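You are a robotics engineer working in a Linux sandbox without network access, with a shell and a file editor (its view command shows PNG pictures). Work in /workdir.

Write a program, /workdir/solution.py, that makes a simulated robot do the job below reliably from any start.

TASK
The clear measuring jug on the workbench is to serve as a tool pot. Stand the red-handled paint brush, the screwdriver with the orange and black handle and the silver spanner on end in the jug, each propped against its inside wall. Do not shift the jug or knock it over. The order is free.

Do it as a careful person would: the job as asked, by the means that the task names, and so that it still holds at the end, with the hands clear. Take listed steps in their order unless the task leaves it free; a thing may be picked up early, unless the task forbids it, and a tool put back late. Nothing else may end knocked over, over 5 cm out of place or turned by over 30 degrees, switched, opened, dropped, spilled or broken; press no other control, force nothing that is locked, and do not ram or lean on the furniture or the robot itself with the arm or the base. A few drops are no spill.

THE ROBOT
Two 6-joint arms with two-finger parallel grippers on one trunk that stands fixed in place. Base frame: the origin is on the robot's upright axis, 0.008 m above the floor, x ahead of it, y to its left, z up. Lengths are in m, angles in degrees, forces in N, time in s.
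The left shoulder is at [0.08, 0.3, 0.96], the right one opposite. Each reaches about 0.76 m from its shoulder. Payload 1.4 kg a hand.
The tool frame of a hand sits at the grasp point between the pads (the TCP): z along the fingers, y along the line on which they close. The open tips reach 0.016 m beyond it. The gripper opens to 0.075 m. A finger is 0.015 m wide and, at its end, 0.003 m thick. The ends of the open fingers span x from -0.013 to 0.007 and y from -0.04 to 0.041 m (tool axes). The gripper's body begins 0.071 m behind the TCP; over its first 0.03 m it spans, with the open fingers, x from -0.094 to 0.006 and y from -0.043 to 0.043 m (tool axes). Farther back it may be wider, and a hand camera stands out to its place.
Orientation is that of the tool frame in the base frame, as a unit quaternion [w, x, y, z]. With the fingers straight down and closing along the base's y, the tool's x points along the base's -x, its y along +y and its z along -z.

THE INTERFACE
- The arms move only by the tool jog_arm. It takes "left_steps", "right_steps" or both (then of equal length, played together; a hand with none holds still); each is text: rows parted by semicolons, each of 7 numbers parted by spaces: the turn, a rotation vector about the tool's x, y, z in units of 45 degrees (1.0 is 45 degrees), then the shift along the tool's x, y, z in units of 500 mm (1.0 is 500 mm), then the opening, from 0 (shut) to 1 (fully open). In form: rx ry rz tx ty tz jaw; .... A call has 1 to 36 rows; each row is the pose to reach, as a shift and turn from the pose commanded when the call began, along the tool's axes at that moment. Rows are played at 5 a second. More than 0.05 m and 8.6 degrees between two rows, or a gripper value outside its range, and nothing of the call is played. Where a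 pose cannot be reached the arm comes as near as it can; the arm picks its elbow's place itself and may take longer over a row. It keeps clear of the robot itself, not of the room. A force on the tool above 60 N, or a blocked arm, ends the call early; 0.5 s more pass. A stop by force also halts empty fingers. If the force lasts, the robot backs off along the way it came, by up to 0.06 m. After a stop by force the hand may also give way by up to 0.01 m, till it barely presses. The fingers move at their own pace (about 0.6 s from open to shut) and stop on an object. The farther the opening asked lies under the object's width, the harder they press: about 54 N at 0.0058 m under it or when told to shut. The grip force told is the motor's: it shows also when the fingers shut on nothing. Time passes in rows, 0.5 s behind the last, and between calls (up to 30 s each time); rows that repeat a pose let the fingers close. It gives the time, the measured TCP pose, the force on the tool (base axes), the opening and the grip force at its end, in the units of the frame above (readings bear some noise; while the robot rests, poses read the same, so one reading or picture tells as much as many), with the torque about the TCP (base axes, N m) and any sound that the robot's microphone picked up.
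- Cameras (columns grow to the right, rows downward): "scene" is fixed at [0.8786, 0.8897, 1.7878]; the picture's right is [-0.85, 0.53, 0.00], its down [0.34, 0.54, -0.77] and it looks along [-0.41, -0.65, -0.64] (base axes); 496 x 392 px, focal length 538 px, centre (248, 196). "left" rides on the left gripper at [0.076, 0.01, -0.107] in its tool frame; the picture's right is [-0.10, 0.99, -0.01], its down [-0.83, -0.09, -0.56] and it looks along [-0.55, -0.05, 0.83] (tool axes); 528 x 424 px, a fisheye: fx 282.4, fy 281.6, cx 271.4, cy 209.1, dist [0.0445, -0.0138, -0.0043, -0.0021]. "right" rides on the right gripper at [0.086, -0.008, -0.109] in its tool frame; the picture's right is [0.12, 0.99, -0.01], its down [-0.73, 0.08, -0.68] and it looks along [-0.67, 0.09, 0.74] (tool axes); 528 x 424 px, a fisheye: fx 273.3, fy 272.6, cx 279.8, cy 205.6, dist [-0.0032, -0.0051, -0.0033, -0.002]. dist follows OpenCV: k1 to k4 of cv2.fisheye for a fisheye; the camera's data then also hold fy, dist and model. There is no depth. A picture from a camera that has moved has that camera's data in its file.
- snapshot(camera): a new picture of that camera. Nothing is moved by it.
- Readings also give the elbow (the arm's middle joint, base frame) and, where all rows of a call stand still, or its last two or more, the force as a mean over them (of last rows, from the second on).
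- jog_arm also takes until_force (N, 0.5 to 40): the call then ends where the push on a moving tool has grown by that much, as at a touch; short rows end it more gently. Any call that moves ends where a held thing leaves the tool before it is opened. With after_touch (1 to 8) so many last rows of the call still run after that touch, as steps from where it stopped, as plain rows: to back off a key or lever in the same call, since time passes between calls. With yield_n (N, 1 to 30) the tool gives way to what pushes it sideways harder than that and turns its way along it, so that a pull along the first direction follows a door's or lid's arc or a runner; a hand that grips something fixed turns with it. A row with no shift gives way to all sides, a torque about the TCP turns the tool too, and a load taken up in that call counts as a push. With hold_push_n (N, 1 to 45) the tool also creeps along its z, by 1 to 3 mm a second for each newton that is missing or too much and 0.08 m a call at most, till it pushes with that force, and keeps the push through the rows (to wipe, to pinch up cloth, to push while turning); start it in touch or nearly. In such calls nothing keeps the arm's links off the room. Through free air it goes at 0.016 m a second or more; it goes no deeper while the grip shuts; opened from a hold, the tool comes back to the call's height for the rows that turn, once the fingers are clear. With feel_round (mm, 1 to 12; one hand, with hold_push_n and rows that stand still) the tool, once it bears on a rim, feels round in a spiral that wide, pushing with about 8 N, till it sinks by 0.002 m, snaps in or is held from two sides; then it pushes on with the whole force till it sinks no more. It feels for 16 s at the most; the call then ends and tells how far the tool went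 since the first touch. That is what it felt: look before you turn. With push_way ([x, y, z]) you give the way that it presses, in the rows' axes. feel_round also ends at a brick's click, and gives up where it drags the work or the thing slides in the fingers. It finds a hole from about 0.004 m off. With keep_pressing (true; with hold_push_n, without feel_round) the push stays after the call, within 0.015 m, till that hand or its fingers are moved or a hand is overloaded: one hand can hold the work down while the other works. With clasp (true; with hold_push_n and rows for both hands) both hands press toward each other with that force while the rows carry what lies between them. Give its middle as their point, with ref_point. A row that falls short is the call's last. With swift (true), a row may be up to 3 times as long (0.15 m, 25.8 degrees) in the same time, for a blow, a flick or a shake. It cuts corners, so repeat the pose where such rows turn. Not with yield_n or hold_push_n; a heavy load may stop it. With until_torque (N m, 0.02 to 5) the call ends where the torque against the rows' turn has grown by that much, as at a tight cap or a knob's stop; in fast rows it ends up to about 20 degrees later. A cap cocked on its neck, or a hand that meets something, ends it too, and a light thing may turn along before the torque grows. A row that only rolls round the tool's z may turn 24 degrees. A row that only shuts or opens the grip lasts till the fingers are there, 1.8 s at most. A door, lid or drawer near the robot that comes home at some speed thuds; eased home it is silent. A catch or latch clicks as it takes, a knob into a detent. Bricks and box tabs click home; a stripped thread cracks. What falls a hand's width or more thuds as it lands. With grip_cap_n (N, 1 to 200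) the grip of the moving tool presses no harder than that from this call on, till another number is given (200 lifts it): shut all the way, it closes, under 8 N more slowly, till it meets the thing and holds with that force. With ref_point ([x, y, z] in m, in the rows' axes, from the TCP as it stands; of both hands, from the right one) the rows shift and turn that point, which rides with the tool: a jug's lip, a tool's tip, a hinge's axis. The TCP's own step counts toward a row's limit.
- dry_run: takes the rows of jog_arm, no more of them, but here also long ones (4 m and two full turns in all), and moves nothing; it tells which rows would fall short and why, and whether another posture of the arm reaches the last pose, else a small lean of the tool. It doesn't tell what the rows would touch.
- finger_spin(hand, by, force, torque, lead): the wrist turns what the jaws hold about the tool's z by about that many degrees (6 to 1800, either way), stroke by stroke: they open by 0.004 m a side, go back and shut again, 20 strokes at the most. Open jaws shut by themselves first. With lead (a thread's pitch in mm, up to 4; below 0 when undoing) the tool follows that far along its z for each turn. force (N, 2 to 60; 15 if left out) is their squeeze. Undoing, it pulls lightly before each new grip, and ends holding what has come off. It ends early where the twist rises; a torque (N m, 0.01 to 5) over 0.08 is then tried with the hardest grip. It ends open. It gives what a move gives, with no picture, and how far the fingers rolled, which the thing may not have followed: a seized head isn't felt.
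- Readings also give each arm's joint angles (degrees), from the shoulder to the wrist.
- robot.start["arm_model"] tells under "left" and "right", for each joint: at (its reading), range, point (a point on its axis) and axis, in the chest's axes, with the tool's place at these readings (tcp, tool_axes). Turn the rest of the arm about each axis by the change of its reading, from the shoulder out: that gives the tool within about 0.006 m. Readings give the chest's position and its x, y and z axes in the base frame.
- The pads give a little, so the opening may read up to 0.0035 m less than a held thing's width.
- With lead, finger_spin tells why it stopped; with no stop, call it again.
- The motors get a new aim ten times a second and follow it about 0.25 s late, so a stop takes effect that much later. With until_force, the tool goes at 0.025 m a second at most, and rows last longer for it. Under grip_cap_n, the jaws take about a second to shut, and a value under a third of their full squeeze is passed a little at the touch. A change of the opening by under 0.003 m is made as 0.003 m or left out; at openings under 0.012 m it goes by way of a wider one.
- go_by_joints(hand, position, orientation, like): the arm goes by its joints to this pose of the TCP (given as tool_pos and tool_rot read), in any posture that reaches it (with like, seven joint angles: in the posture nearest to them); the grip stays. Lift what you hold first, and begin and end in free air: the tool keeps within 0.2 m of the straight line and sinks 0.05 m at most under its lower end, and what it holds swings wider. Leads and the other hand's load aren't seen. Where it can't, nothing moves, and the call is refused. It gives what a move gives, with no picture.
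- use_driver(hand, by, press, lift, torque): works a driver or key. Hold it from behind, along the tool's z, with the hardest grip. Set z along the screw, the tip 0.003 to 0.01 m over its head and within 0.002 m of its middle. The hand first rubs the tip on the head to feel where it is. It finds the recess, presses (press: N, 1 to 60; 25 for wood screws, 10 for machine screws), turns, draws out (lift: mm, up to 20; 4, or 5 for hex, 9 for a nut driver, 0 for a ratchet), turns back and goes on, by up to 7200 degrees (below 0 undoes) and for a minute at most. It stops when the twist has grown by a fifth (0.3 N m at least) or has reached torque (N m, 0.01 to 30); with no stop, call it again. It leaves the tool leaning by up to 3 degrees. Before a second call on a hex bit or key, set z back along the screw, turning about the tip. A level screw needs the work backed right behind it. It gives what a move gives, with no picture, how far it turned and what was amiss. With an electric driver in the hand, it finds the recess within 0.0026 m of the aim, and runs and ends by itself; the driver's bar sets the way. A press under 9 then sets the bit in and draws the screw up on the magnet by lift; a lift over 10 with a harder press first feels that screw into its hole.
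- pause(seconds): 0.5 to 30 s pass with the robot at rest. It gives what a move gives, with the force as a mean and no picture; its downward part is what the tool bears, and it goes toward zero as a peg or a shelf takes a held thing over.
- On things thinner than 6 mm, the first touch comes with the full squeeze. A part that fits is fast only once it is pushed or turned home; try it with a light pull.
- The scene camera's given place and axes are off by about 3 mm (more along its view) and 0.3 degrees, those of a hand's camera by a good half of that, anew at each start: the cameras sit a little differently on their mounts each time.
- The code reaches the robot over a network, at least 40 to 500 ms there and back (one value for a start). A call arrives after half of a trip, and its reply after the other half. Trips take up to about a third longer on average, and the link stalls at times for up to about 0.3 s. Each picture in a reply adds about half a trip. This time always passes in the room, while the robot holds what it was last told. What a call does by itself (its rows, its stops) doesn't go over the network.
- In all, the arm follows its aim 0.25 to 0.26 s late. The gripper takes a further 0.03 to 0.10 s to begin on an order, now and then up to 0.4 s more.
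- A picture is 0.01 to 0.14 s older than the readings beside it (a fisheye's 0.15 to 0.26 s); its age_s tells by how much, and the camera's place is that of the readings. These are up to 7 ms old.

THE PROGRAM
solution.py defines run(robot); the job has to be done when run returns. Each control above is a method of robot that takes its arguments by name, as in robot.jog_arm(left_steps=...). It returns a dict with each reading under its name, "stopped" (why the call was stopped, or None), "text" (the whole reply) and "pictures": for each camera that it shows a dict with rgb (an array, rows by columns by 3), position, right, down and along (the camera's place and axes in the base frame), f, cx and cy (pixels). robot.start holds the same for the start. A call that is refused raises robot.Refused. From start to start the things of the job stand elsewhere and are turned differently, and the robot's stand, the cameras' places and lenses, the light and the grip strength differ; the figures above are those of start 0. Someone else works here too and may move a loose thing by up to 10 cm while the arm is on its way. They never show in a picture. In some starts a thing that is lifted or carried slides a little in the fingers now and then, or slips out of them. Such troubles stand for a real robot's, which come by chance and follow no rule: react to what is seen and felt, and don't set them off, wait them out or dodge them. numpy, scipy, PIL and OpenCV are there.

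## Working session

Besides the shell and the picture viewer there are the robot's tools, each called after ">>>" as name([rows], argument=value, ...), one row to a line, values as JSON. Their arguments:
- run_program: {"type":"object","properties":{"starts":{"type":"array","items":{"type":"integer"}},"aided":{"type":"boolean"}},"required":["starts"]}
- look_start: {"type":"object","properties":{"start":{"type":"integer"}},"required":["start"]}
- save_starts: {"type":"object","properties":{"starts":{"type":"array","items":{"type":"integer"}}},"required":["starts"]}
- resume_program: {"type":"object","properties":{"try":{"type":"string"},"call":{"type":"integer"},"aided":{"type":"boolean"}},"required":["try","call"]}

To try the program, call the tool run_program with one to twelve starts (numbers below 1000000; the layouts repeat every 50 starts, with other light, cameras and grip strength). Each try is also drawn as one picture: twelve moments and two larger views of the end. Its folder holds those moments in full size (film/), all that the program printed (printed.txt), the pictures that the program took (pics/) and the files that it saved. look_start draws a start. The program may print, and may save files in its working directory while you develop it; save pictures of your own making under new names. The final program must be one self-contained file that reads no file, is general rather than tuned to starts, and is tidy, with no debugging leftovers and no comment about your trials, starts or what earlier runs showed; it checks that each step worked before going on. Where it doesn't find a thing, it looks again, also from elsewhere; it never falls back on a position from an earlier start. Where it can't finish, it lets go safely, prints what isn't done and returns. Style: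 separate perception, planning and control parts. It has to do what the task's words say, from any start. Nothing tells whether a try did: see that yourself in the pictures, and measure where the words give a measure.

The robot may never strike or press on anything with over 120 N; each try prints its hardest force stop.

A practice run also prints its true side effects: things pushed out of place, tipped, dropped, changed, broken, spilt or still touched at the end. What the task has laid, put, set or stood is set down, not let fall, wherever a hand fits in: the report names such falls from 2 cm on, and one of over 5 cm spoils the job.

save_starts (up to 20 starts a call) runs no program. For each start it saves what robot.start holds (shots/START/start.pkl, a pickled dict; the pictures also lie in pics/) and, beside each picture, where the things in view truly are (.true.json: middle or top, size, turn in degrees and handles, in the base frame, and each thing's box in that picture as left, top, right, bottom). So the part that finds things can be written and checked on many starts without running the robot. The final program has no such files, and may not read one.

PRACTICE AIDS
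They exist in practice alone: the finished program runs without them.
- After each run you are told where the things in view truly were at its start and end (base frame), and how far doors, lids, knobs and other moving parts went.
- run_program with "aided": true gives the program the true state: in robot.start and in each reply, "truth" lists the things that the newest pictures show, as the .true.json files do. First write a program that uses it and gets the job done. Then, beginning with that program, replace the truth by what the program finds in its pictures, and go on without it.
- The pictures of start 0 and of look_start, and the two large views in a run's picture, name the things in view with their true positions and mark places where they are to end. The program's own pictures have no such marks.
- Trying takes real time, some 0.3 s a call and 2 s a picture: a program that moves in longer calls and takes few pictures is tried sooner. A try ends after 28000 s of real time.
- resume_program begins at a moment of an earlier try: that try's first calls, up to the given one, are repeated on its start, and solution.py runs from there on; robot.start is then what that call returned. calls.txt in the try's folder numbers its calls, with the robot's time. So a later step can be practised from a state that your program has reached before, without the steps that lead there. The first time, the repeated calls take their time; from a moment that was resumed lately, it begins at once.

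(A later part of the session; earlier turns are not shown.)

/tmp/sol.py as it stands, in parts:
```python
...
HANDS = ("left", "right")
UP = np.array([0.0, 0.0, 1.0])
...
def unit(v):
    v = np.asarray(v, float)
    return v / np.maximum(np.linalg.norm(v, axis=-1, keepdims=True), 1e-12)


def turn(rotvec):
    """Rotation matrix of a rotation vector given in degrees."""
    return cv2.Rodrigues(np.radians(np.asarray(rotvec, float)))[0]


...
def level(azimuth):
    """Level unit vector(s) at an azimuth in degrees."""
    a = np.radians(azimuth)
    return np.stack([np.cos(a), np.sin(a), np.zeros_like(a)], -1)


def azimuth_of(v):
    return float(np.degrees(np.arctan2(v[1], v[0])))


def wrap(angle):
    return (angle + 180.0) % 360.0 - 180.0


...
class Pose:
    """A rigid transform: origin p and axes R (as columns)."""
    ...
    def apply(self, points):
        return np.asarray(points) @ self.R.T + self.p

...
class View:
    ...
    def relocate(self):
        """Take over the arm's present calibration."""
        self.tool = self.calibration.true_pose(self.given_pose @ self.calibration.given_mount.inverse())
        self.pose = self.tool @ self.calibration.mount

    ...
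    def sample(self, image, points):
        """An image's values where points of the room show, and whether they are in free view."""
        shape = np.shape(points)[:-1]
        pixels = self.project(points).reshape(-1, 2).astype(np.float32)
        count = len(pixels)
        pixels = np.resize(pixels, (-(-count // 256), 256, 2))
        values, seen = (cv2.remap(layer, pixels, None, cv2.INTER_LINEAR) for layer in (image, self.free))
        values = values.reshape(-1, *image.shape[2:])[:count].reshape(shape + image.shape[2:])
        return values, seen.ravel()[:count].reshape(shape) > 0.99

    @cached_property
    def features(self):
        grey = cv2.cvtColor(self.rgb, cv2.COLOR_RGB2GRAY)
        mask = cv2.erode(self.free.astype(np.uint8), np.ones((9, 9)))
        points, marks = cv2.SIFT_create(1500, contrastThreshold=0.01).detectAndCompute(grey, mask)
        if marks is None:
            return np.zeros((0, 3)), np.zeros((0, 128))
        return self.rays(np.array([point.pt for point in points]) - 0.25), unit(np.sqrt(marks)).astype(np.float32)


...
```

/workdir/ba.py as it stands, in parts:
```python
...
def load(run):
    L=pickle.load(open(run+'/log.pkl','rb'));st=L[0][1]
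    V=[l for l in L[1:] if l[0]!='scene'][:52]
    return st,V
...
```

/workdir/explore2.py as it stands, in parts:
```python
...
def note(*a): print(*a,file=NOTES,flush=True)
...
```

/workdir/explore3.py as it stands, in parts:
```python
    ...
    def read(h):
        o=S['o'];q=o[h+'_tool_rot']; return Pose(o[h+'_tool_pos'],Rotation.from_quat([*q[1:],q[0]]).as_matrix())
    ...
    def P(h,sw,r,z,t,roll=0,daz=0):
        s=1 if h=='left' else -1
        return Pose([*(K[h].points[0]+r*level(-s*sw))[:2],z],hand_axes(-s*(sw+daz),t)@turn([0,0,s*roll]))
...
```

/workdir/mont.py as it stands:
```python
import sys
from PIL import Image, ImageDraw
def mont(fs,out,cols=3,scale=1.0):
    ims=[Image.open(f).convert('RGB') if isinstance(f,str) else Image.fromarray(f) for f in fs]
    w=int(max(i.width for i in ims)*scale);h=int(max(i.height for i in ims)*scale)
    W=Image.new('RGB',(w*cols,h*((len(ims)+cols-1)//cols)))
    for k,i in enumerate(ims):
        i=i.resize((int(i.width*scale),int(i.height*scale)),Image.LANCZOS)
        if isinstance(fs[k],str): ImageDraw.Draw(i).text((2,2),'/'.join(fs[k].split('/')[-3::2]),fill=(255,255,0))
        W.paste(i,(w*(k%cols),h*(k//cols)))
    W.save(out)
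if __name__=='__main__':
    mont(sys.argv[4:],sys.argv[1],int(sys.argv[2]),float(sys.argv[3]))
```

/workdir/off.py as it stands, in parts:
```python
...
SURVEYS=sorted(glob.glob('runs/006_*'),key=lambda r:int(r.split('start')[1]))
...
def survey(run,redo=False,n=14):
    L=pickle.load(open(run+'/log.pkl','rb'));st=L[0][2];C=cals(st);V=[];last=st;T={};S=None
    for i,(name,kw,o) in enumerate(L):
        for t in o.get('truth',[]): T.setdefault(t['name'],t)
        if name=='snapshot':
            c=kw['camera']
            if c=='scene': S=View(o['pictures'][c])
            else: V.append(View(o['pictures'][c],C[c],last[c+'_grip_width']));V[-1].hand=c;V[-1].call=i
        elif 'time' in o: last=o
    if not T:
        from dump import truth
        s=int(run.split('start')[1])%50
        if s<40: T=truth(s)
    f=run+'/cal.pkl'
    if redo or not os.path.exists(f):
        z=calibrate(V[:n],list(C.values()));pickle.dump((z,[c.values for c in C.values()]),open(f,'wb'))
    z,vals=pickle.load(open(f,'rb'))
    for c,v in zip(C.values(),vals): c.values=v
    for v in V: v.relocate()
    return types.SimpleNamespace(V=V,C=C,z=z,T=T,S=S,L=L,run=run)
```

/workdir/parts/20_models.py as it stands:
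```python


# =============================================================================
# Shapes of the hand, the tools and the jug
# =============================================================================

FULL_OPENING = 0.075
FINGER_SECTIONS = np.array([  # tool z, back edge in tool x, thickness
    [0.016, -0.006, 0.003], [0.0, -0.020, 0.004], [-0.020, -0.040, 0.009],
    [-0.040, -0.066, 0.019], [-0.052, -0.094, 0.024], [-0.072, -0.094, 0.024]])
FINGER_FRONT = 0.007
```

```bash
cd /workdir && cat >> parts/20_models.py <<'EOF'

RED, ORANGE, DARK, STEEL = range(4)


class Tool:
    """A tool's shape. Its x runs from the head (held) to the foot, y across its width, z through its thickness."""

    def __init__(self, name, profile, bands, hold, balance, squint):
        profile = 0.001 * np.array(profile, float)  # place along the tool, half width, half thickness
        self.name = name
        self.head, self.foot = profile[[0, -1], 0]
        self.hold, self.balance = hold, balance  # where it is held for standing it up, and its centre of mass
        self.squint = squint  # degrees that the fingers may lean across it in a grasp
        self.height = profile[:, 2].max()
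        self.stations = np.arange(self.head - 0.0075, self.foot + 0.009, 0.003)
        self.width, self.thickness = (np.interp(self.stations, profile[:, 0], profile[:, k]) for k in (1, 2))
        self.solid = (self.stations > self.head) & (self.stations < self.foot)
        starts, hues = np.transpose(bands)
        self.hues = hues[np.maximum(np.searchsorted(0.001 * starts, self.stations) - 1, 0)]

    def half_width(self, station):
        return float(np.interp(station, self.stations, self.width))

    def lying(self, x, y, yaw, bench):
        return Pose([x, y, bench + self.height], turn([0, 0, yaw]))


BRUSH = Tool(
    "paint brush",
    [(-110, 4, 3), (-104, 10, 6), (-92, 13.5, 8), (-78, 14.5, 8.5), (-50, 12, 8), (-28, 10, 7.5), (-18, 12, 7.5),
     (0, 20, 7.5), (16, 24, 7.5), (56, 24, 7.5), (110, 25.5, 6)],
    [(-110, RED), (19, STEEL), (56, DARK)], hold=-0.080, balance=0.0, squint=10.0)
SCREWDRIVER = Tool(
    "screwdriver",
    [(-102, 7, 7), (-97, 13, 13), (-88, 15.5, 15), (-62, 16.5, 15.5), (-45, 15.5, 15), (-23, 13, 13), (-2, 13, 13),
     (3, 9, 9), (4, 2.7, 2.7), (102, 2.5, 2.5)],
    [(-102, ORANGE), (-87, DARK), (-23, ORANGE), (4, STEEL), (90, DARK)], hold=-0.072, balance=-0.045, squint=20.0)
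SPANNER = Tool(
    "spanner",
    [(-87, 3, 4), (-84, 8, 4.5), (-77, 10.8, 4.5), (-70, 9, 4.5), (-65, 6.3, 2.5), (50, 8, 2.5), (60, 10, 3),
     (72, 14.5, 3), (80, 13.5, 3), (87, 9, 3)],
    [(-87, STEEL)], hold=-0.0765, balance=0.0, squint=5.0)
TOOLS = (SCREWDRIVER, BRUSH, SPANNER)
EOF
cat > parts/40_find.py <<'EOF'


# =============================================================================
# Perception: the bench and the tools
# =============================================================================

def ramp(values, zero, one):
    return np.clip((values - zero) / (one - zero), 0.0, 1.0)


def hues_of(colour):
    """How red, orange, dark and steel-grey colours are that are given relative to the bench's wood."""
    bright, red, yellow = np.moveaxis(colour, -1, 0)
    warmth = red + yellow
    return np.stack([ramp(red - 0.5 * yellow, 0.15, 0.55),
                     ramp(warmth, 0.08, 0.40) * ramp(red, 0.05, 0.22) * ramp(red - yellow, 0.75, 0.50),
                     ramp(bright, -0.15, -0.80) * ramp(warmth, 0.10, -0.10),
                     ramp(warmth, 0.05, -0.35)], -1)


def climb(score, start, spread, rounds=9, count=120):
    """Maximise a function of batches of parameters by sampling ever closer round the best of them."""
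    rng = np.random.default_rng(0)
    elite = np.atleast_2d(np.array(start, float))
    for shrink in np.geomspace(1.0, 0.04, rounds):
        trials = elite[rng.integers(len(elite), size=count)] + shrink * rng.normal(size=(count, len(spread))) * spread
        trials = np.vstack([elite, elite.mean(0), trials])
        values = score(trials)
        elite = trials[np.argsort(-values)[:8]]
    return elite[0], float(values.max())


def tool_evidence(tool, places, axes, view):
    """For a batch of poses: how well each station stands out in its own colour, and whether it is in view."""
    spine = places[:, None] + tool.stations[:, None] * axes[:, None, :, 0]
    across = unit(np.cross(axes[:, :, 0], places - view.pose.p))
    share = np.einsum("ni,nij->nj", across, axes)
    half = np.hypot(share[:, 1:2] * tool.width, share[:, 2:] * tool.thickness)
    offsets = np.maximum(half[..., None] + [-0.0045, -0.002, 0.002, 0.005], 0.0)[:, :, None] * [[-1.0], [1.0]]
    values, seen = view.sample(view.hues, spine[:, :, None, None] + offsets[..., None] * across[:, None, None, None])
    values = np.take_along_axis(values, tool.hues[None, :, None, None, None], -1)[..., 0]
    contrast = values[..., :2].mean((2, 3)) - values[..., 2:].mean(3).max(2)
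    return np.where(tool.solid, contrast, -np.maximum(contrast, 0.0)), seen.all((2, 3))


def likeness(tool, places, axes, views):
    total = count = 0.0
    for view in views:
        contrast, seen = tool_evidence(tool, places, axes, view)
        total, count = total + np.sum(contrast * seen, 1), count + seen.sum(1)
    return total / np.maximum(count, 0.4 * len(tool.stations))


class BenchMap:
    """The bench top as seen from above, put together from several views."""

    CELL = 0.0025

    def __init__(self, views, height, low=(0.22, -0.66), high=(0.86, 0.66)):
        self.views, self.height, self.low = views, height, np.array(low)
        x, y = np.meshgrid(*(np.arange(a, b, self.CELL) for a, b in zip(low, high)), indexing="ij")
        self.points = np.dstack([x, y, np.full_like(x, height)])
        layers = []
        for view in views:
            colour, seen = view.sample(view.colour, self.points)
            seen &= unit(view.pose.p - self.points)[..., 2] > 0.4
            layers.append(np.where(seen[..., None], colour, np.inf))
        self.layers = np.array(layers)
        self.count = np.isfinite(self.layers[..., 0]).sum(0)
        self.colour = self.quantile(self.layers, 0.5)

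    def quantile(self, layers, share):
        rank = np.round(share * np.maximum(self.count - 1, 0)).astype(int)
        return np.nan_to_num(np.take_along_axis(np.sort(layers, 0), rank[None, ..., None], 0)[0], posinf=0.0)

    def guesses(self, tool):
        """Places and yaws at which the map looks most like the tool."""
        hues = cv2.GaussianBlur(hues_of(self.colour), (0, 0), 1.0)
        margin = int(0.15 / self.CELL)
        rows, cols = self.count.shape
        padded = np.pad(np.moveaxis(hues, -1, 0), ((0, 0), (margin, margin), (margin, margin)))

        def at(hue, offset):
            i, j = margin + np.round(offset[:2] / self.CELL).astype(int)
            return padded[hue, i:i + rows, j:j + cols]

        best, yaws = np.full((rows, cols), -np.inf), np.zeros((rows, cols))
        for yaw in np.arange(0.0, 360.0, 4.0):
            along, across, total = level(yaw), level(yaw + 90.0), 0.0
            for k in np.flatnonzero(tool.solid)[1::3]:
                middle, side, hue = tool.stations[k] * along, (tool.width[k] + 0.007) * across, tool.hues[k]
                total = total + at(hue, middle) - np.maximum(at(hue, middle + side), at(hue, middle - side))
            yaws[total > best] = yaw
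            best = np.maximum(best, total)
        peaks = np.nonzero(best == ndimage.maximum_filter(best, 15))
        top = tuple(index[np.argsort(-best[peaks])[:3]] for index in peaks)
        return np.c_[self.points[top][:, :2], yaws[top]]


def find_lying(tool, views, bench, near=None):
    """The pose in which a tool most likely lies on the bench, and its likeness there."""
    bounds = {} if near is None else {"low": near[:2] - 0.25, "high": near[:2] + 0.25}
    fits = []
    for guess in BenchMap(views, bench + tool.height, **bounds).guesses(tool):
        pose = tool.lying(*guess, bench)
        shown = [tool_evidence(tool, pose.p[None], pose.R[None], view)[1].mean() for view in views]
        sharp = [unit(view.pose.p - pose.p)[2] / np.linalg.norm(view.pose.p - pose.p) for view in views]
        best_views = [views[k] for k in np.argsort(-np.multiply(shown, sharp))[:3]]

        def score(x):
            axes = Rotation.from_euler("z", x[:, 2:], degrees=True).as_matrix()
            return likeness(tool, np.c_[x[:, :2], np.full(len(x), pose.p[2])], axes, best_views)

        for flip in (0.0, 180.0) if tool is SPANNER else (0.0,):
            fits.append(climb(score, guess + [0, 0, flip], [0.004, 0.004, 2.0], rounds=7, count=50))
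    x, value = max(fits, key=lambda fit: fit[1])
    note("find", tool.name, [(np.round(a, 3), round(b, 2)) for a, b in fits])
    return tool.lying(*x, bench), value


def wood_colour(views, bench):
    """The commonest colour at the bench's height, as one camera shows it."""
    chart = BenchMap(views, bench)
    colours = chart.colour[chart.count >= 3]
    colours = colours[colours[:, 1:].sum(1) > np.quantile(colours[:, 1:].sum(1), 0.35)]
    mode = np.median(colours, 0)
    for _ in range(8):
        mode = np.median(colours[np.linalg.norm(colours[:, 1:] - mode[1:], axis=1) < 0.07], 0)
    return mode
EOF
python - <<'EOF'
s=open('parts/30_view.py').read()
s=s.replace('''    @cached_property
    def features(self):''','''    @cached_property
    def hues(self):
        return hues_of(self.colour)

    @cached_property
    def features(self):''')
open('parts/30_view.py','w').write(s)
s=open('off.py').read()
s=s.replace('''    for v in V: v.relocate()
''','''    for v in V: v.relocate()
    if redo or not os.path.exists(run+'/wood.pkl'): pickle.dump({h:wood_colour([v for v in V[:n] if v.hand==h],z) for h in HANDS},open(run+'/wood.pkl','wb'))
    W=pickle.load(open(run+'/wood.pkl','rb'))
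    for v in V: v.colour-=W[v.hand]
''').replace("run=run)","run=run,W=W)")
s+="NAME={'paint brush':'paint brush','screwdriver':'cross screwdriver','spanner':'spanner'}\n"
open('off.py','w').write(s)
EOF
cat > t_find.py <<'EOF'
from off import *
ims=[]
for r in SURVEYS:
    s=survey(r);print(r,s.W)
    for tool in TOOLS:
        sol.note=lambda *a:print('   ',[b for _,b in a[2]],end=' ')
        t0=time.time();p,val=find_lying(tool,s.V,s.z);t=s.T[NAME[tool.name]]
        print(tool.name,'%.2f'%val,(1000*(p.p-t['centre'])[:2]).round(),'%.1f'%wrap(azimuth_of(p.R[:,0])-t['yaw']),'%.1fs'%(time.time()-t0))
        U,W=np.meshgrid(np.arange(-.13,.13,.0005),np.arange(-.035,.035,.0005));P=p.apply(np.dstack([U,W,U*0]))
        best=None
        for v in s.V:
            im,ok=v.sample(v.rgb.astype(np.float32),P);d=v.pose.p-P.mean((0,1));q=ok.mean()**8*d[2]**2/np.linalg.norm(d)**3
            if best is None or q>best[0]: best=(q,im)
        im=best[1].astype(np.uint8).copy()
        for a,w in zip(tool.stations[tool.solid],tool.width[tool.solid]):
            for sg in (-1,1): cv2.circle(im,(round((a+.13)*2000),round((sg*w+.035)*2000)),1,(0,255,255),-1)
        ims.append(im)
mont(ims,'pics/a.png',3)
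EOF
python t_find.py
```

```text
runs/006_start3 {'left': array([4.855, 0.319, 0.225], dtype=float32), 'right': array([4.738, 0.233, 0.268], dtype=float32)}
    [0.35, -0.04, 0.1] screwdriver 0.35 [11. -2.] 0.9 0.8s
    [0.65, 0.29, 0.03] paint brush 0.65 [13. -3.] 0.1 0.8s
    [0.42, 0.4, 0.15, 0.09, 0.1, 0.12] spanner 0.42 [1. 6.] 0.3 0.8s
runs/006_start4 {'left': array([4.936, 0.217, 0.305], dtype=float32), 'right': array([4.778, 0.196, 0.361], dtype=float32)}
    [0.37, -0.01, 0.09] screwdriver 0.37 [-1. -1.] 0.7 0.7s
    [0.57, 0.24, 0.02] paint brush 0.57 [1. 5.] 0.6 0.8s
    [0.47, 0.38, -0.05, -0.05, -0.11, -0.11] spanner 0.47 [-9.  7.] -0.0 0.8s
runs/006_start7 {'left': array([4.858, 0.116, 0.353], dtype=float32), 'right': array([4.759, 0.182, 0.21 ], dtype=float32)}
    [0.47, 0.22, -0.02] screwdriver 0.47 [-12.  -5.] -2.5 0.7s
    [0.64, 0.37, 0.01] paint brush 0.64 [-13. -14.] -1.4 0.7s
    [0.52, 0.41, 0.02, 0.01, 0.03, 0.03] spanner 0.52 [-3. -9.] -1.3 0.8s
runs/006_start9 {'left': array([4.722, 0.259, 0.327], dtype=float32), 'right': array([5.006, 0.126, 0.352], dtype=float32)}
    [0.3, 0.21, -0.0] screwdriver 0.30 [-5.  0.] -2.5 0.7s
    [0.66, 0.2, -0.0] paint brush 0.66 [ -8. -15.] -1.7 0.7s
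    [0.53, 0.49, 0.03, 0.04, -0.02, -0.02] spanner 0.53 [  8. -11.] -2.4 0.8s
runs/006_start13 {'left': array([4.959, 0.201, 0.225], dtype=float32), 'right': array([4.831, 0.258, 0.163], dtype=float32)}
    [0.48, -0.01, -0.03] screwdriver 0.48 [-6. -4.] -2.4 0.7s
    [0.65, 0.28, -0.05] paint brush 0.65 [ -4. -16.] -1.5 0.7s
    [0.49, 0.42, -0.04, -0.04, -0.02, -0.03] spanner 0.49 [ 6. -5.] -1.1 0.9s
runs/006_start18 {'left': array([4.836, 0.249, 0.163], dtype=float32), 'right': array([4.838, 0.155, 0.189], dtype=float32)}
    [0.55, -0.01, -0.04] screwdriver 0.55 [-7.  2.] -1.3 0.7s
    [0.69, 0.25, 0.03] paint brush 0.69 [-7. -5.] -0.0 0.7s
    [0.47, 0.4, -0.03, -0.03, -0.03, -0.03] spanner 0.47 [-8.  2.] 0.4 0.8s
runs/006_start21 {'left': array([4.919, 0.287, 0.218], dtype=float32), 'right': array([4.841, 0.263, 0.268], dtype=float32)}
    [0.34, -0.02, 0.09] screwdriver 0.34 [0. 9.] -1.1 0.7s
    [0.6, 0.33, -0.02] paint brush 0.60 [ 2. 15.] 1.4 0.7s
    [0.61, 0.57, 0.14, 0.08, -0.06, -0.05] spanner 0.61 [-7. 16.] 0.7 0.8s
runs/006_start23 {'left': array([4.915, 0.286, 0.2  ], dtype=float32), 'right': array([4.905, 0.161, 0.215], dtype=float32)}
    [0.0, 0.02, 0.37] screwdriver 0.37 [  5. -14.] -3.0 0.7s
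    [0.58, 0.3, -0.06] paint brush 0.58 [  2. -21.] -2.0 0.7s
    [0.46, 0.4, -0.09, -0.09, 0.0, 0.0] spanner 0.46 [ 21. -15.] -3.2 0.8s
runs/006_start26 {'left': array([4.817, 0.124, 0.265], dtype=float32), 'right': array([4.64 , 0.154, 0.276], dtype=float32)}
    [0.52, 0.09, 0.09] screwdriver 0.52 [-5. -3.] -1.6 0.7s
    [0.66, 0.27, 0.02] paint brush 0.66 [ -4. -11.] -0.8 0.7s
    [0.43, 0.42, -0.01, -0.02, -0.02, -0.01] spanner 0.43 [-5. -4.] -0.7 0.7s
runs/006_start27 {'left': array([4.862, 0.221, 0.165], dtype=float32), 'right': array([4.666, 0.17 , 0.223], dtype=float32)}
    [-0.02, 0.4, -0.02] screwdriver 0.40 [-20.  -3.] 0.3 0.7s
    [0.65, 0.31, -0.02] paint brush 0.65 [-20.  -9.] -0.6 0.7s
    [0.39, 0.35, 0.09, 0.06, 0.17, 0.14] spanner 0.39 [-17.   3.] -0.8 0.8s
runs/006_start32 {'left': array([4.821, 0.319, 0.261], dtype=float32), 'right': array([4.757, 0.107, 0.265], dtype=float32)}
    [0.5, -0.02, 0.05] screwdriver 0.50 [-1.  6.] -0.5 0.7s
    [0.65, 0.27, 0.01] paint brush 0.65 [-3. 10.] 0.6 0.7s
    [0.49, 0.41, 0.09, 0.04, 0.19, 0.14] spanner 0.49 [-8.  9.] 0.5 0.8s
runs/006_start36 {'left': array([5.01 , 0.131, 0.335], dtype=float32), 'right': array([5.083, 0.314, 0.29 ], dtype=float32)}
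    [0.59, 0.25, -0.02] screwdriver 0.59 [13.  2.] -1.6 0.7s
    [0.63, 0.32, 0.04] paint brush 0.63 [15. -6.] -0.2 0.7s
    [0.49, 0.45, 0.23, 0.16, 0.2, 0.16] spanner 0.49 [13.  1.] -0.1 0.7s
```

View /workdir/pics/a.png

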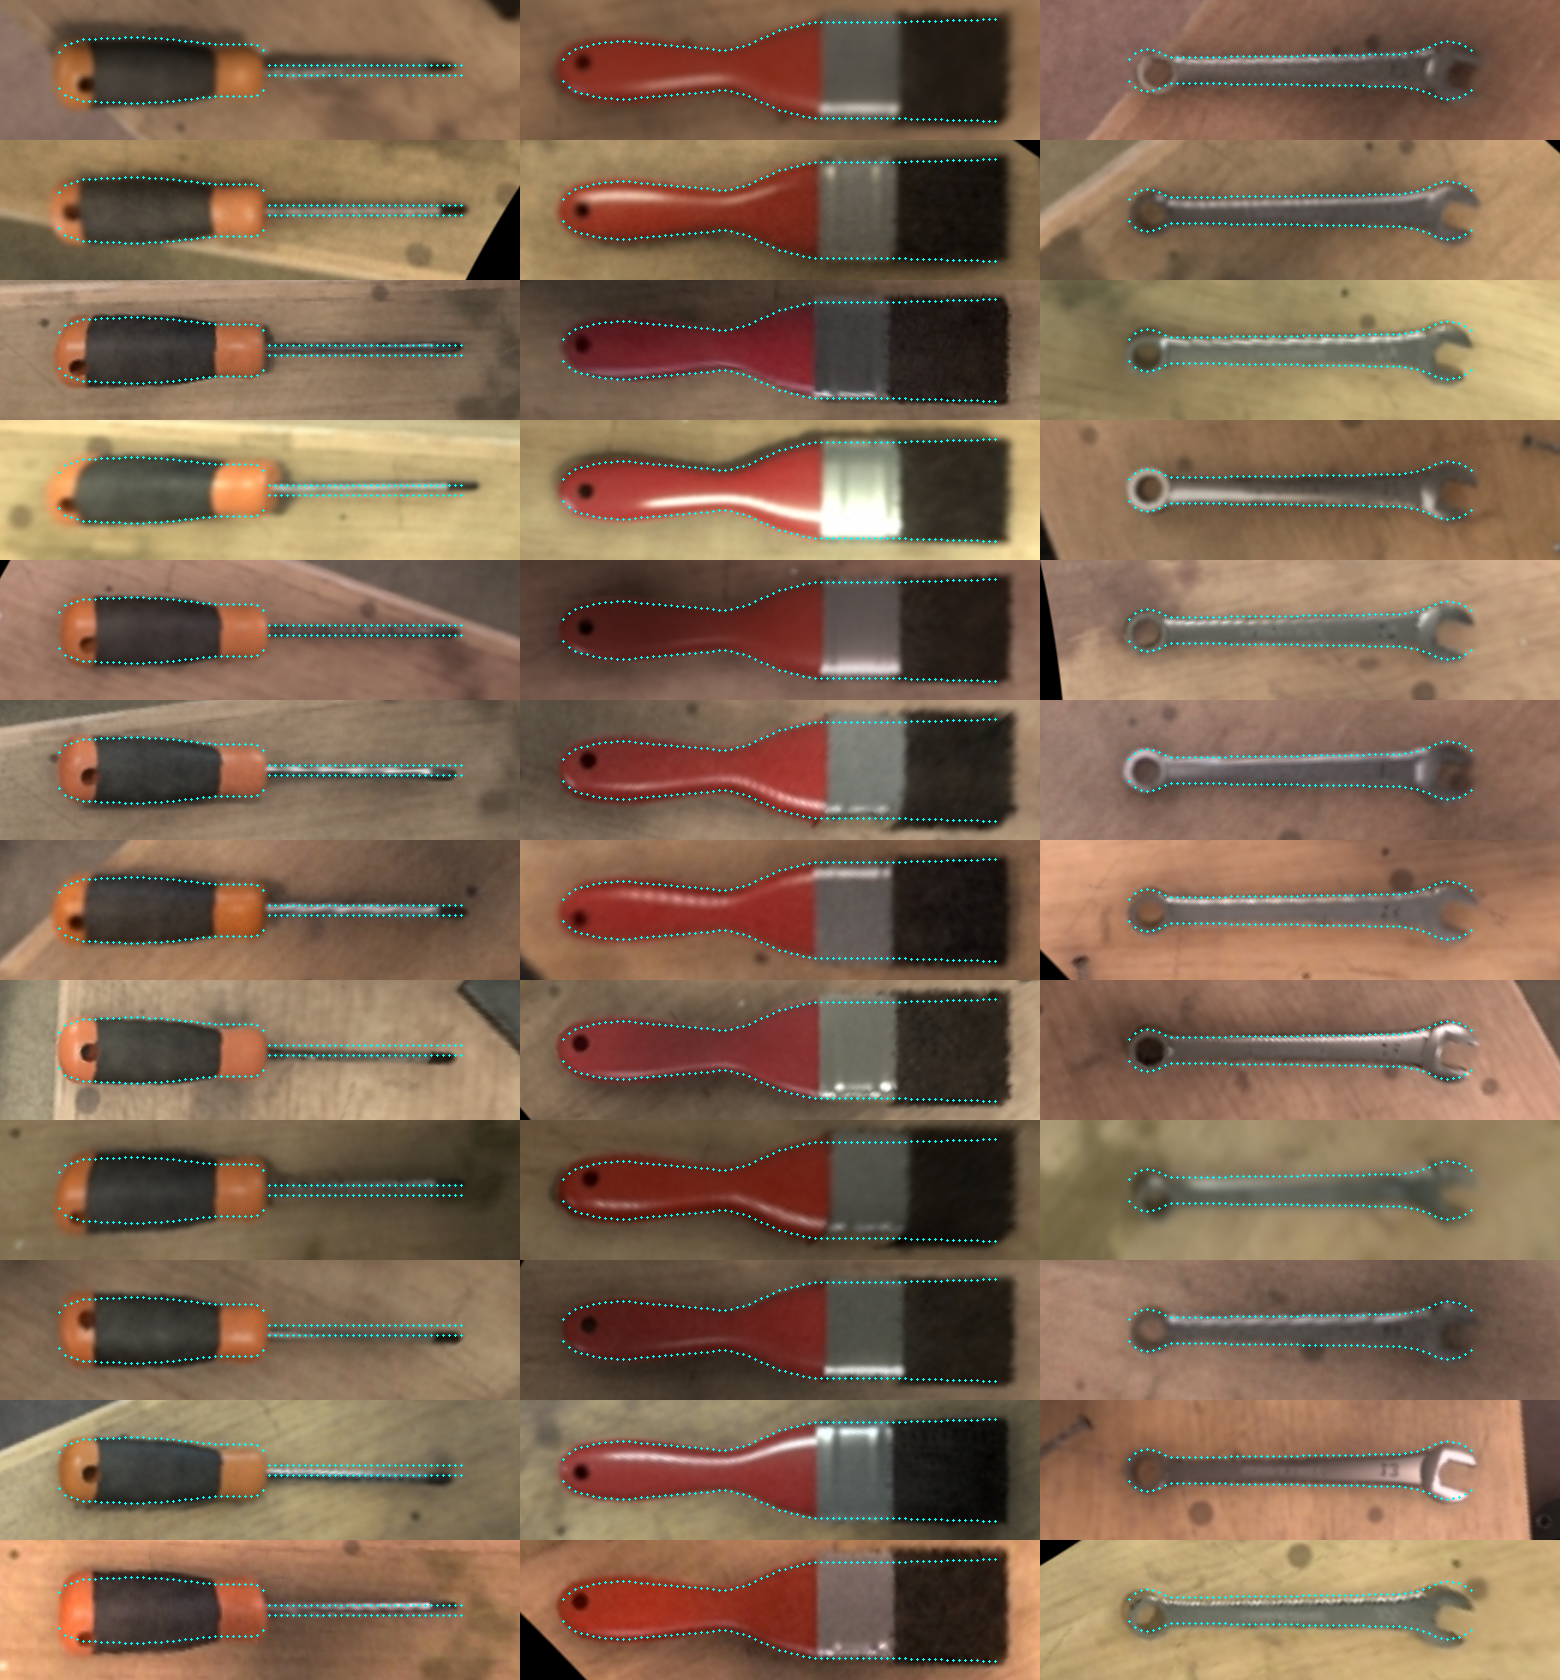

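```bash
cd /workdir && python - <<'EOF'
from off import *
ims=[]
for r in SURVEYS[1:12:2]:
    s=survey(r);t=s.T['measuring jug'];c=np.array(t['centre'])-.014*level(t['yaw']);c[2]=s.z+.07
    row=[]
    for v in s.V:
        d=unit(c-v.pose.p);a=unit(np.cross(d,UP));b=np.cross(d,a)
        U,W=np.meshgrid(np.arange(-.125,.125,.001),np.arange(-.125,.125,.001));P=c+U[...,None]*a+W[...,None]*b
        im,ok=v.sample(v.rgb.astype(np.float32),P);w,_=v.sample(v.colour,P)
        g=np.clip(200+(w[...,1]+w[...,2])*450,0,255)
        row.append((ok[40:-40,50:-50].mean(),im.astype(np.uint8),np.dstack([g]*3).astype(np.uint8)))
    print([round(x[0],1) for x in row],t['yaw'])
    row.sort(key=lambda x:-x[0])
    for x in row[:4]: ims+=x[1:]
mont(ims,'pics/a.png',8,.95)
EOF
```

```text
[np.float64(0.9), np.float64(1.0), np.float64(0.0), np.float64(0.1), np.float64(0.0), np.float64(0.5), np.float64(0.0), np.float64(0.0), np.float64(0.0), np.float64(0.1), np.float64(1.0), np.float64(1.0), np.float64(1.0), np.float64(0.9)] 49.0
[np.float64(1.0), np.float64(1.0), np.float64(0.0), np.float64(0.0), np.float64(0.5), np.float64(0.4), np.float64(0.0), np.float64(0.0), np.float64(0.2), np.float64(0.0), np.float64(1.0), np.float64(1.0), np.float64(0.9), np.float64(0.9)] 70.0
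[np.float64(1.0), np.float64(1.0), np.float64(0.1), np.float64(0.0), np.float64(0.6), np.float64(0.5), np.float64(0.0), np.float64(0.0), np.float64(0.2), np.float64(0.0), np.float64(1.0), np.float64(1.0), np.float64(0.8), np.float64(0.9)] 0.0
[np.float64(1.0), np.float64(1.0), np.float64(0.0), np.float64(0.3), np.float64(0.6), np.float64(0.4), np.float64(0.0), np.float64(0.0), np.float64(0.1), np.float64(0.0), np.float64(1.0), np.float64(1.0), np.float64(0.7), np.float64(0.6)] -91.0
[np.float64(1.0), np.float64(0.8), np.float64(0.4), np.float64(0.7), np.float64(1.0), np.float64(1.0), np.float64(0.0), np.float64(0.0), np.float64(0.4), np.float64(0.3), np.float64(1.0), np.float64(1.0), np.float64(0.2), np.float64(0.1)] 176.0
[np.float64(0.7), np.float64(1.0), np.float64(0.0), np.float64(0.8), np.float64(0.0), np.float64(1.0), np.float64(0.0), np.float64(0.1), np.float64(0.0), np.float64(0.7), np.float64(1.0), np.float64(0.8), np.float64(1.0), np.float64(0.9)] -139.0
```

View /workdir/pics/a.png

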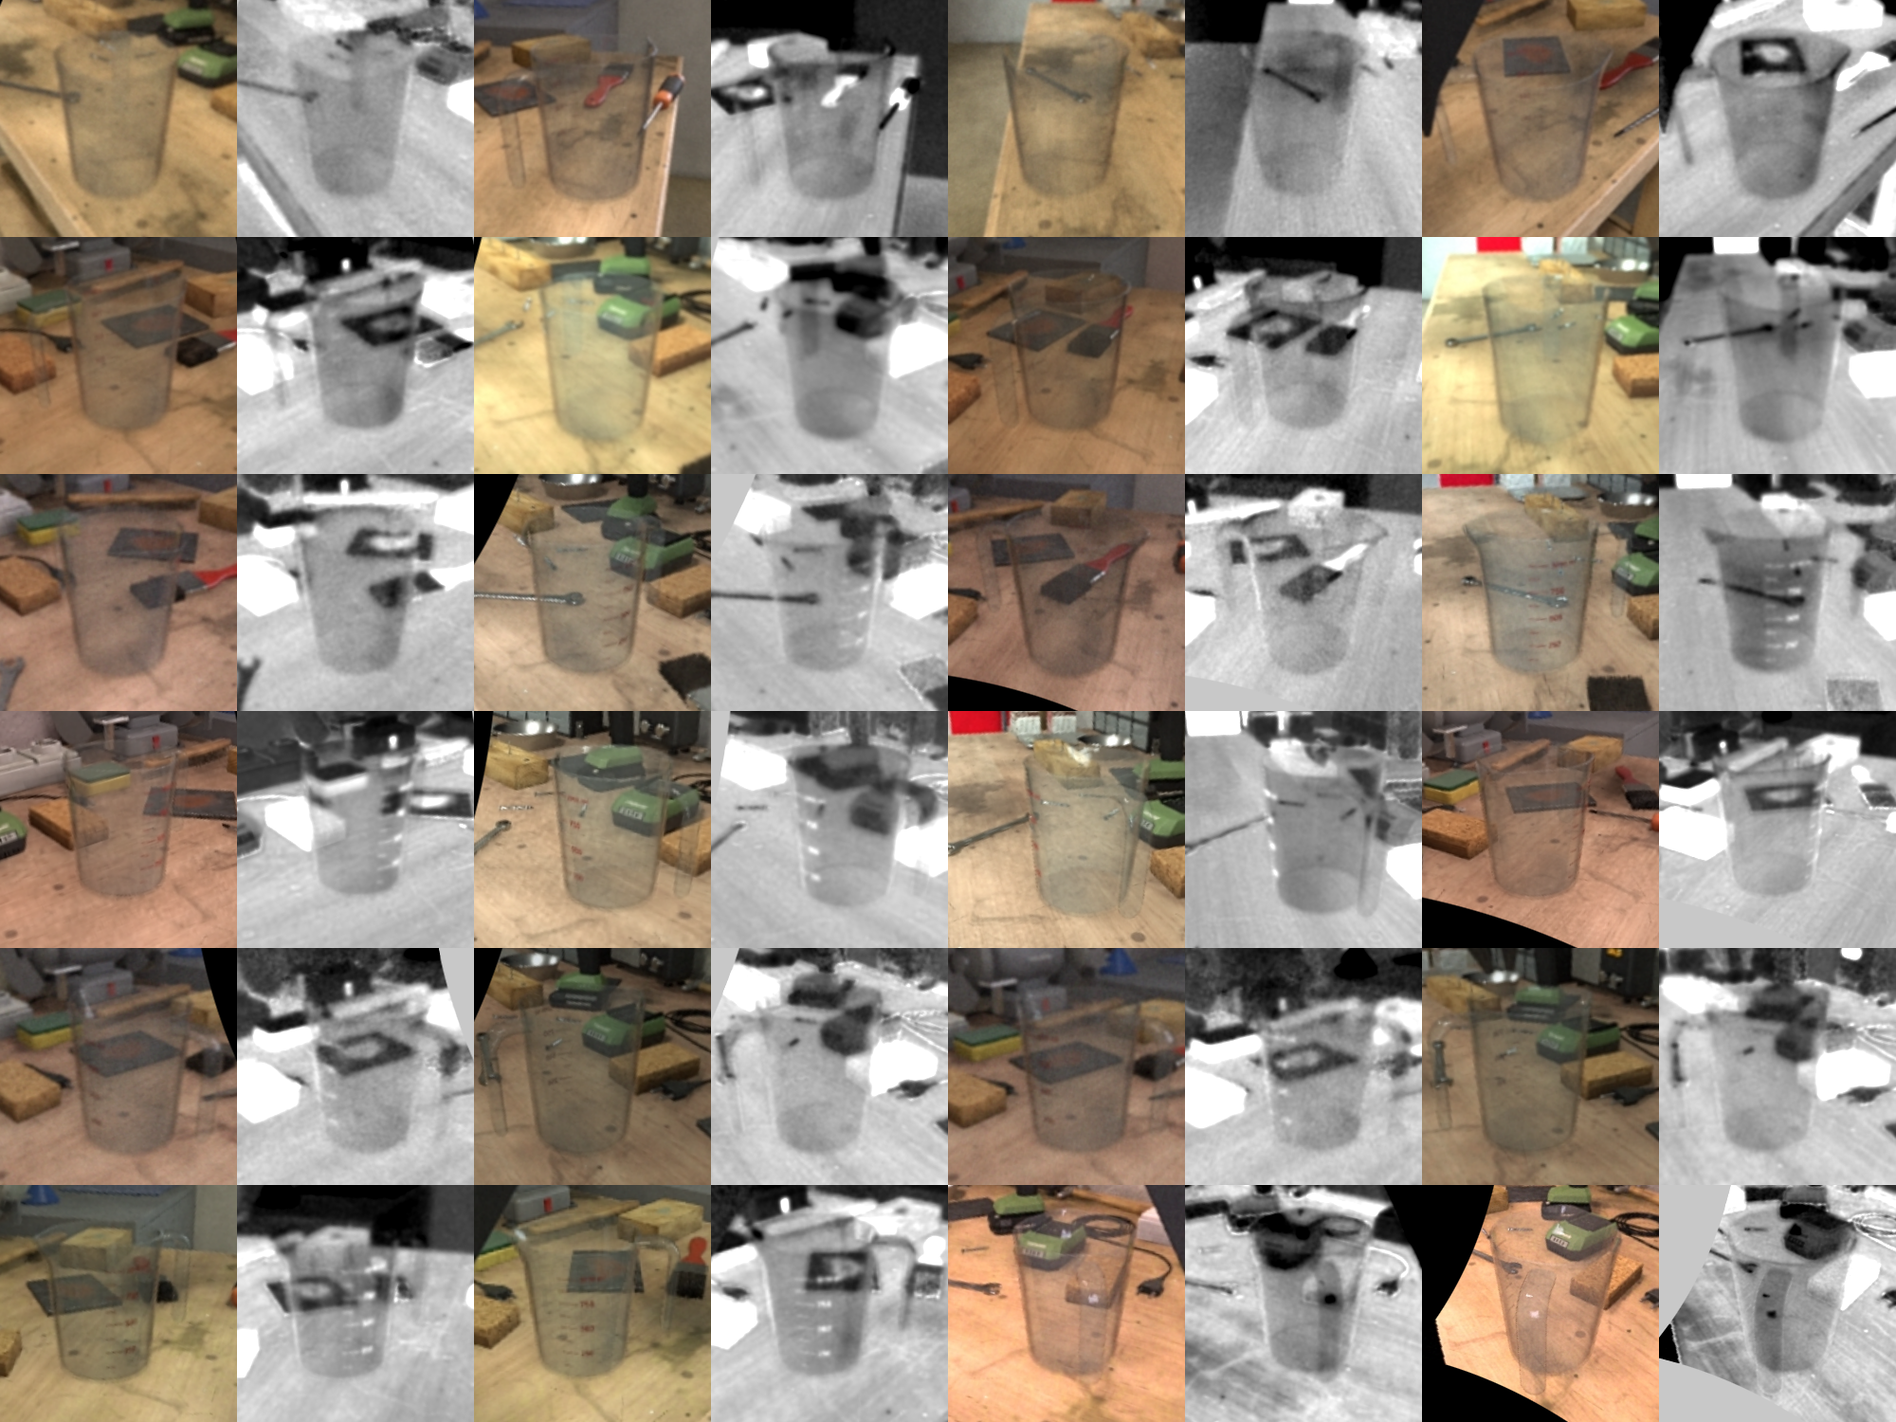

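```bash
cd /workdir && cat >> parts/20_models.py <<'EOF'


class Jug:
    """A tapering pot with a handle; base is the middle of its underside."""

    HEIGHT, FLOOR, WALL = 0.145, 0.007, 0.003
    HANDLE = np.array([(0.062, 0.128), (0.075, 0.130), (0.088, 0.124)]
                      + [(0.095, z) for z in np.arange(0.112, 0.02, -0.012)])  # radius and height along it

    def __init__(self, base, handle=None):
        self.base = np.array(base, float)
        self.handle = handle  # azimuth of the handle, None where it is not known

    @staticmethod
    def radius(height):
        """Outer radius at a height above the base."""
        return 0.048 + 0.07 * height
EOF
cat > parts/50_jug.py <<'EOF'


# =============================================================================
# Perception: the jug
# =============================================================================

def faint(step, limit):
    """Keeps small colour steps, as clear plastic makes them, and fades out the large ones of solid things."""
    return step / limit * np.exp(0.5 - 0.5 * (step / limit) ** 2)


def jug_outline(bases, view):
    """Points round the sides and the foot of the jug's outline, and the outward directions there."""
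    sight = view.pose.p - bases
    facing = np.degrees(np.arctan2(sight[:, 1:2], sight[:, :1]))
    graze = np.degrees(np.arccos(np.minimum(Jug.radius(sight[:, 2:]) / np.hypot(sight[:, :1], sight[:, 1:2]), 0.9)))
    side = np.arange(0.008, 0.125, 0.008)
    heights = np.r_[side, np.full(9, 0.002), side]
    azimuths = facing + graze * np.r_[-np.ones_like(side), np.linspace(-0.9, 0.9, 9), np.ones_like(side)]
    radial = level(azimuths)
    points = bases[:, None] + Jug.radius(heights)[:, None] * radial + heights[:, None] * UP
    under = unit(np.cross(points - view.pose.p, level(azimuths + 90.0)))
    return points, np.where(heights[:, None] < side[0], under, radial)


def jug_likeness(bases, views, blur=1.0):
    """How well a grey tint with a dark seam fits the outline of jugs at these places."""
    total = count = 0.0
    offsets = np.array([-0.001 - 0.005 * blur, -0.001, 0.003 * blur])
    for view in views:
        points, outward = jug_outline(bases, view)
        colour, seen = view.sample(view.colour, points[:, :, None] + offsets[:, None] * outward[:, :, None])
        bright, warmth, seen = colour[..., 0], colour[..., 1:].sum(-1), seen.all(2)
        tint = faint(warmth[..., 2] - warmth[..., 0], 0.12)
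        seam = faint((bright[..., 0] + bright[..., 2]) / 2 - bright[..., 1], 0.10)
        clear = np.exp(-0.5 * ((bright[..., 2] - bright[..., 0]) / 0.3) ** 2)
        total, count = total + np.sum(seen * clear * (0.6 * tint + 0.4 * seam), 1), count + seen.sum(1)
    return total / np.maximum(count, 15 + 8 * len(views))


def find_jug(views, bench, near=None):
    """Where the jug most likely stands, and its likeness there."""
    low, high = ((0.32, -0.42), (0.78, 0.42)) if near is None else (near[:2] - 0.13, near[:2] + 0.13)
    x, y = np.meshgrid(*(np.arange(a, b, 0.007) for a, b in zip(low, high)))
    places = np.c_[x.ravel(), y.ravel()]

    def score(xy, blur=1.0):
        return jug_likeness(np.c_[xy, np.full(len(xy), bench)], views, blur)

    coarse = score(places, 2.0)
    peaks = np.flatnonzero(coarse == ndimage.maximum_filter(coarse.reshape(x.shape), 9).ravel())
    fits = [climb(score, places[k], [0.004, 0.004], rounds=5, count=30) for k in peaks[np.argsort(-coarse[peaks])[:4]]]
    note("jug", [(np.round(a, 3), round(b, 2)) for a, b in fits])
    place, value = max(fits, key=lambda fit: fit[1])
    return np.r_[place, bench], value
EOF
cat > t_jug.py <<'EOF'
from off import *
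ims=[];PR=[];HP=[]
for r in SURVEYS:
    s=survey(r);t=s.T['measuring jug'];c=np.array(t['centre'])-.014*level(t['yaw'])
    sol.note=lambda *a:print('   ',[b for _,b in a[1]],end=' ')
    t0=time.time();b,val=find_jug(s.V,s.z);sol.note=lambda *a:None
    print(r,(1000*(b-c)[:2]).round(),'%.1fs'%(time.time()-t0),*[(1000*(find_jug([v for v in s.V if v.hand==h],s.z,b)[0]-b)[:2]).round(1) for h in HANDS])
    pickle.dump(b,open(r+'/jug.pkl','wb'))
    for v in s.V:
        p,o=jug_outline(b[None],v);of=np.arange(-.012,.0121,.0005)
        col,ok=v.sample(v.colour,p[0][:,None]+of[:,None]*o[0][:,None]);col-=col[:,-8:].mean(1,keepdims=True);col[~ok.all(1)]=np.nan;PR.append(col)
        U,W=np.meshgrid(np.arange(-.09,.13,.001),np.arange(.17,-.02,-.001));a=level(t['yaw']);P=b+U[...,None]*a+W[...,None]*UP
        if abs(unit((v.pose.p-b)*[1,1,0])@a)<.5:
            col,ok=v.sample(v.colour,P);col=col-cv2.GaussianBlur(col,(0,0),8);col[~ok]=np.nan;HP.append(col)
M=np.nanmedian(PR,0);H=np.nanmedian(HP,0)
for k in (0,4,8,12,14,19): print(k,(M[k,::2,0]*100).round().astype(int),'\n ',(M[k,::2,1:].sum(1)*100).round().astype(int))
g=lambda a:np.dstack([np.clip(128+a*1500,0,255).astype(np.uint8)]*3)
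mont([g(H[...,0]),g(H[...,1:].sum(2))],'pics/a.png',2,3)
EOF
python t_jug.py
```

```text
    [0.65, 0.14, 0.08, 0.12] runs/006_start3 [10.  3.] 2.2s [ 1.7 -1.9] [3.2 4.3]
    [0.62, 0.15, 0.1, 0.09] runs/006_start4 [-0.  5.] 2.3s [ 0.4 -3.8] [0.5 1.2]
    [0.52, 0.17, 0.11, 0.08] runs/006_start7 [ -2. -10.] 2.1s [ 0.  -1.1] [1.1 3.9]
    [0.67, 0.15, 0.15, 0.16] runs/006_start9 [  0. -12.] 2.2s [ 0.3 -0.9] [1.4 2.2]
    [0.55, 0.17, 0.11, 0.07] runs/006_start13 [ 3. -7.] 2.1s [ 0.3 -3. ] [0.8 4.3]
    [0.62, 0.18, 0.11, 0.12] runs/006_start18 [-5.  2.] 2.1s [-0.  -1.6] [1.5 3.3]
    [0.57, 0.17, 0.16, 0.11] runs/006_start21 [-0. 12.] 2.2s [ 2.4 -2. ] [1. 4.]
    [0.47, 0.11, 0.1, 0.1] runs/006_start23 [ 12. -15.] 2.1s [ 4.7 -5.8] [3.1 3.1]
    [0.55, 0.16, 0.19, 0.17] runs/006_start26 [ 1. -5.] 2.1s [ 0.5 -0.8] [1.7 3.8]
    [0.54, 0.12, 0.13, 0.13] runs/006_start27 [-16.  -1.] 2.1s [ 1.2 -2.1] [3.4 3.8]
    [0.62, 0.14, 0.18, 0.13] runs/006_start32 [-2.  8.] 2.0s [-0.  -1.8] [0.8 2.7]
    [0.55, 0.18, 0.17, 0.12] runs/006_start36 [17.  0.] 2.2s [ 0.9 -4.9] [1.2 2.1]
0 [-15 -15 -16 -16 -16 -16 -18 -19 -22 -24 -24 -22 -19 -16 -12  -9  -5  -3  -2  -1  -1   0   0   0   1] 
  [-9 -9 -9 -9 -8 -8 -8 -7 -6 -5 -4 -3 -2 -1 -1 -1 -1 -1  0  0  0  0  0  0  0]
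4 [-16 -16 -16 -16 -17 -18 -20 -24 -26 -28 -29 -27 -24 -18 -12  -7  -4  -3  -1   0   0   0   0   0   0] 
  [-9 -9 -9 -8 -8 -7 -7 -6 -5 -3 -2  0  0  0  0 -1 -1 -1  0  0  0  0  0  0  0]
8 [-16 -16 -16 -16 -16 -18 -19 -22 -25 -27 -28 -27 -24 -18 -11  -5  -3  -2  -1  -1   0   0   0   0   0] 
  [-11 -11 -10 -10 -10  -9  -9  -8  -6  -5  -3  -2  -2  -1  -1  -1  -1  -1   0   0   0   0   0   0   0]
12 [-14 -14 -15 -16 -16 -18 -20 -22 -24 -29 -30 -28 -24 -17  -8  -5  -2   0   1   1   1   0   0   0   0] 
  [-11 -10 -10 -10  -9  -9  -8  -8  -7  -5  -4  -3  -2  -1  -1  -1  -1  -1  -1  -1   0   0   0   0   0]
14 [ -8 -10 -10 -10 -12 -13 -15 -17 -20 -22 -23 -21 -19 -14 -10  -6  -2  -1   0   0   0   0   0   0   0] 
  [-13 -13 -13 -13 -13 -13 -12 -11 -10  -8  -7  -5  -4  -3  -3  -2  -2  -1  -1   0   0   0   0   0   0]
19 [-20 -19 -19 -19 -19 -20 -20 -21 -21 -21 -21 -19 -17 -15 -12  -9  -6  -4  -3  -2  -1   0   0   0   1] 
  [-10 -10 -10 -10 -10 -10 -10 -10  -9  -8  -7  -5  -4  -3  -2  -1  -1  -1   0   0   0   0   0   0   0]
```

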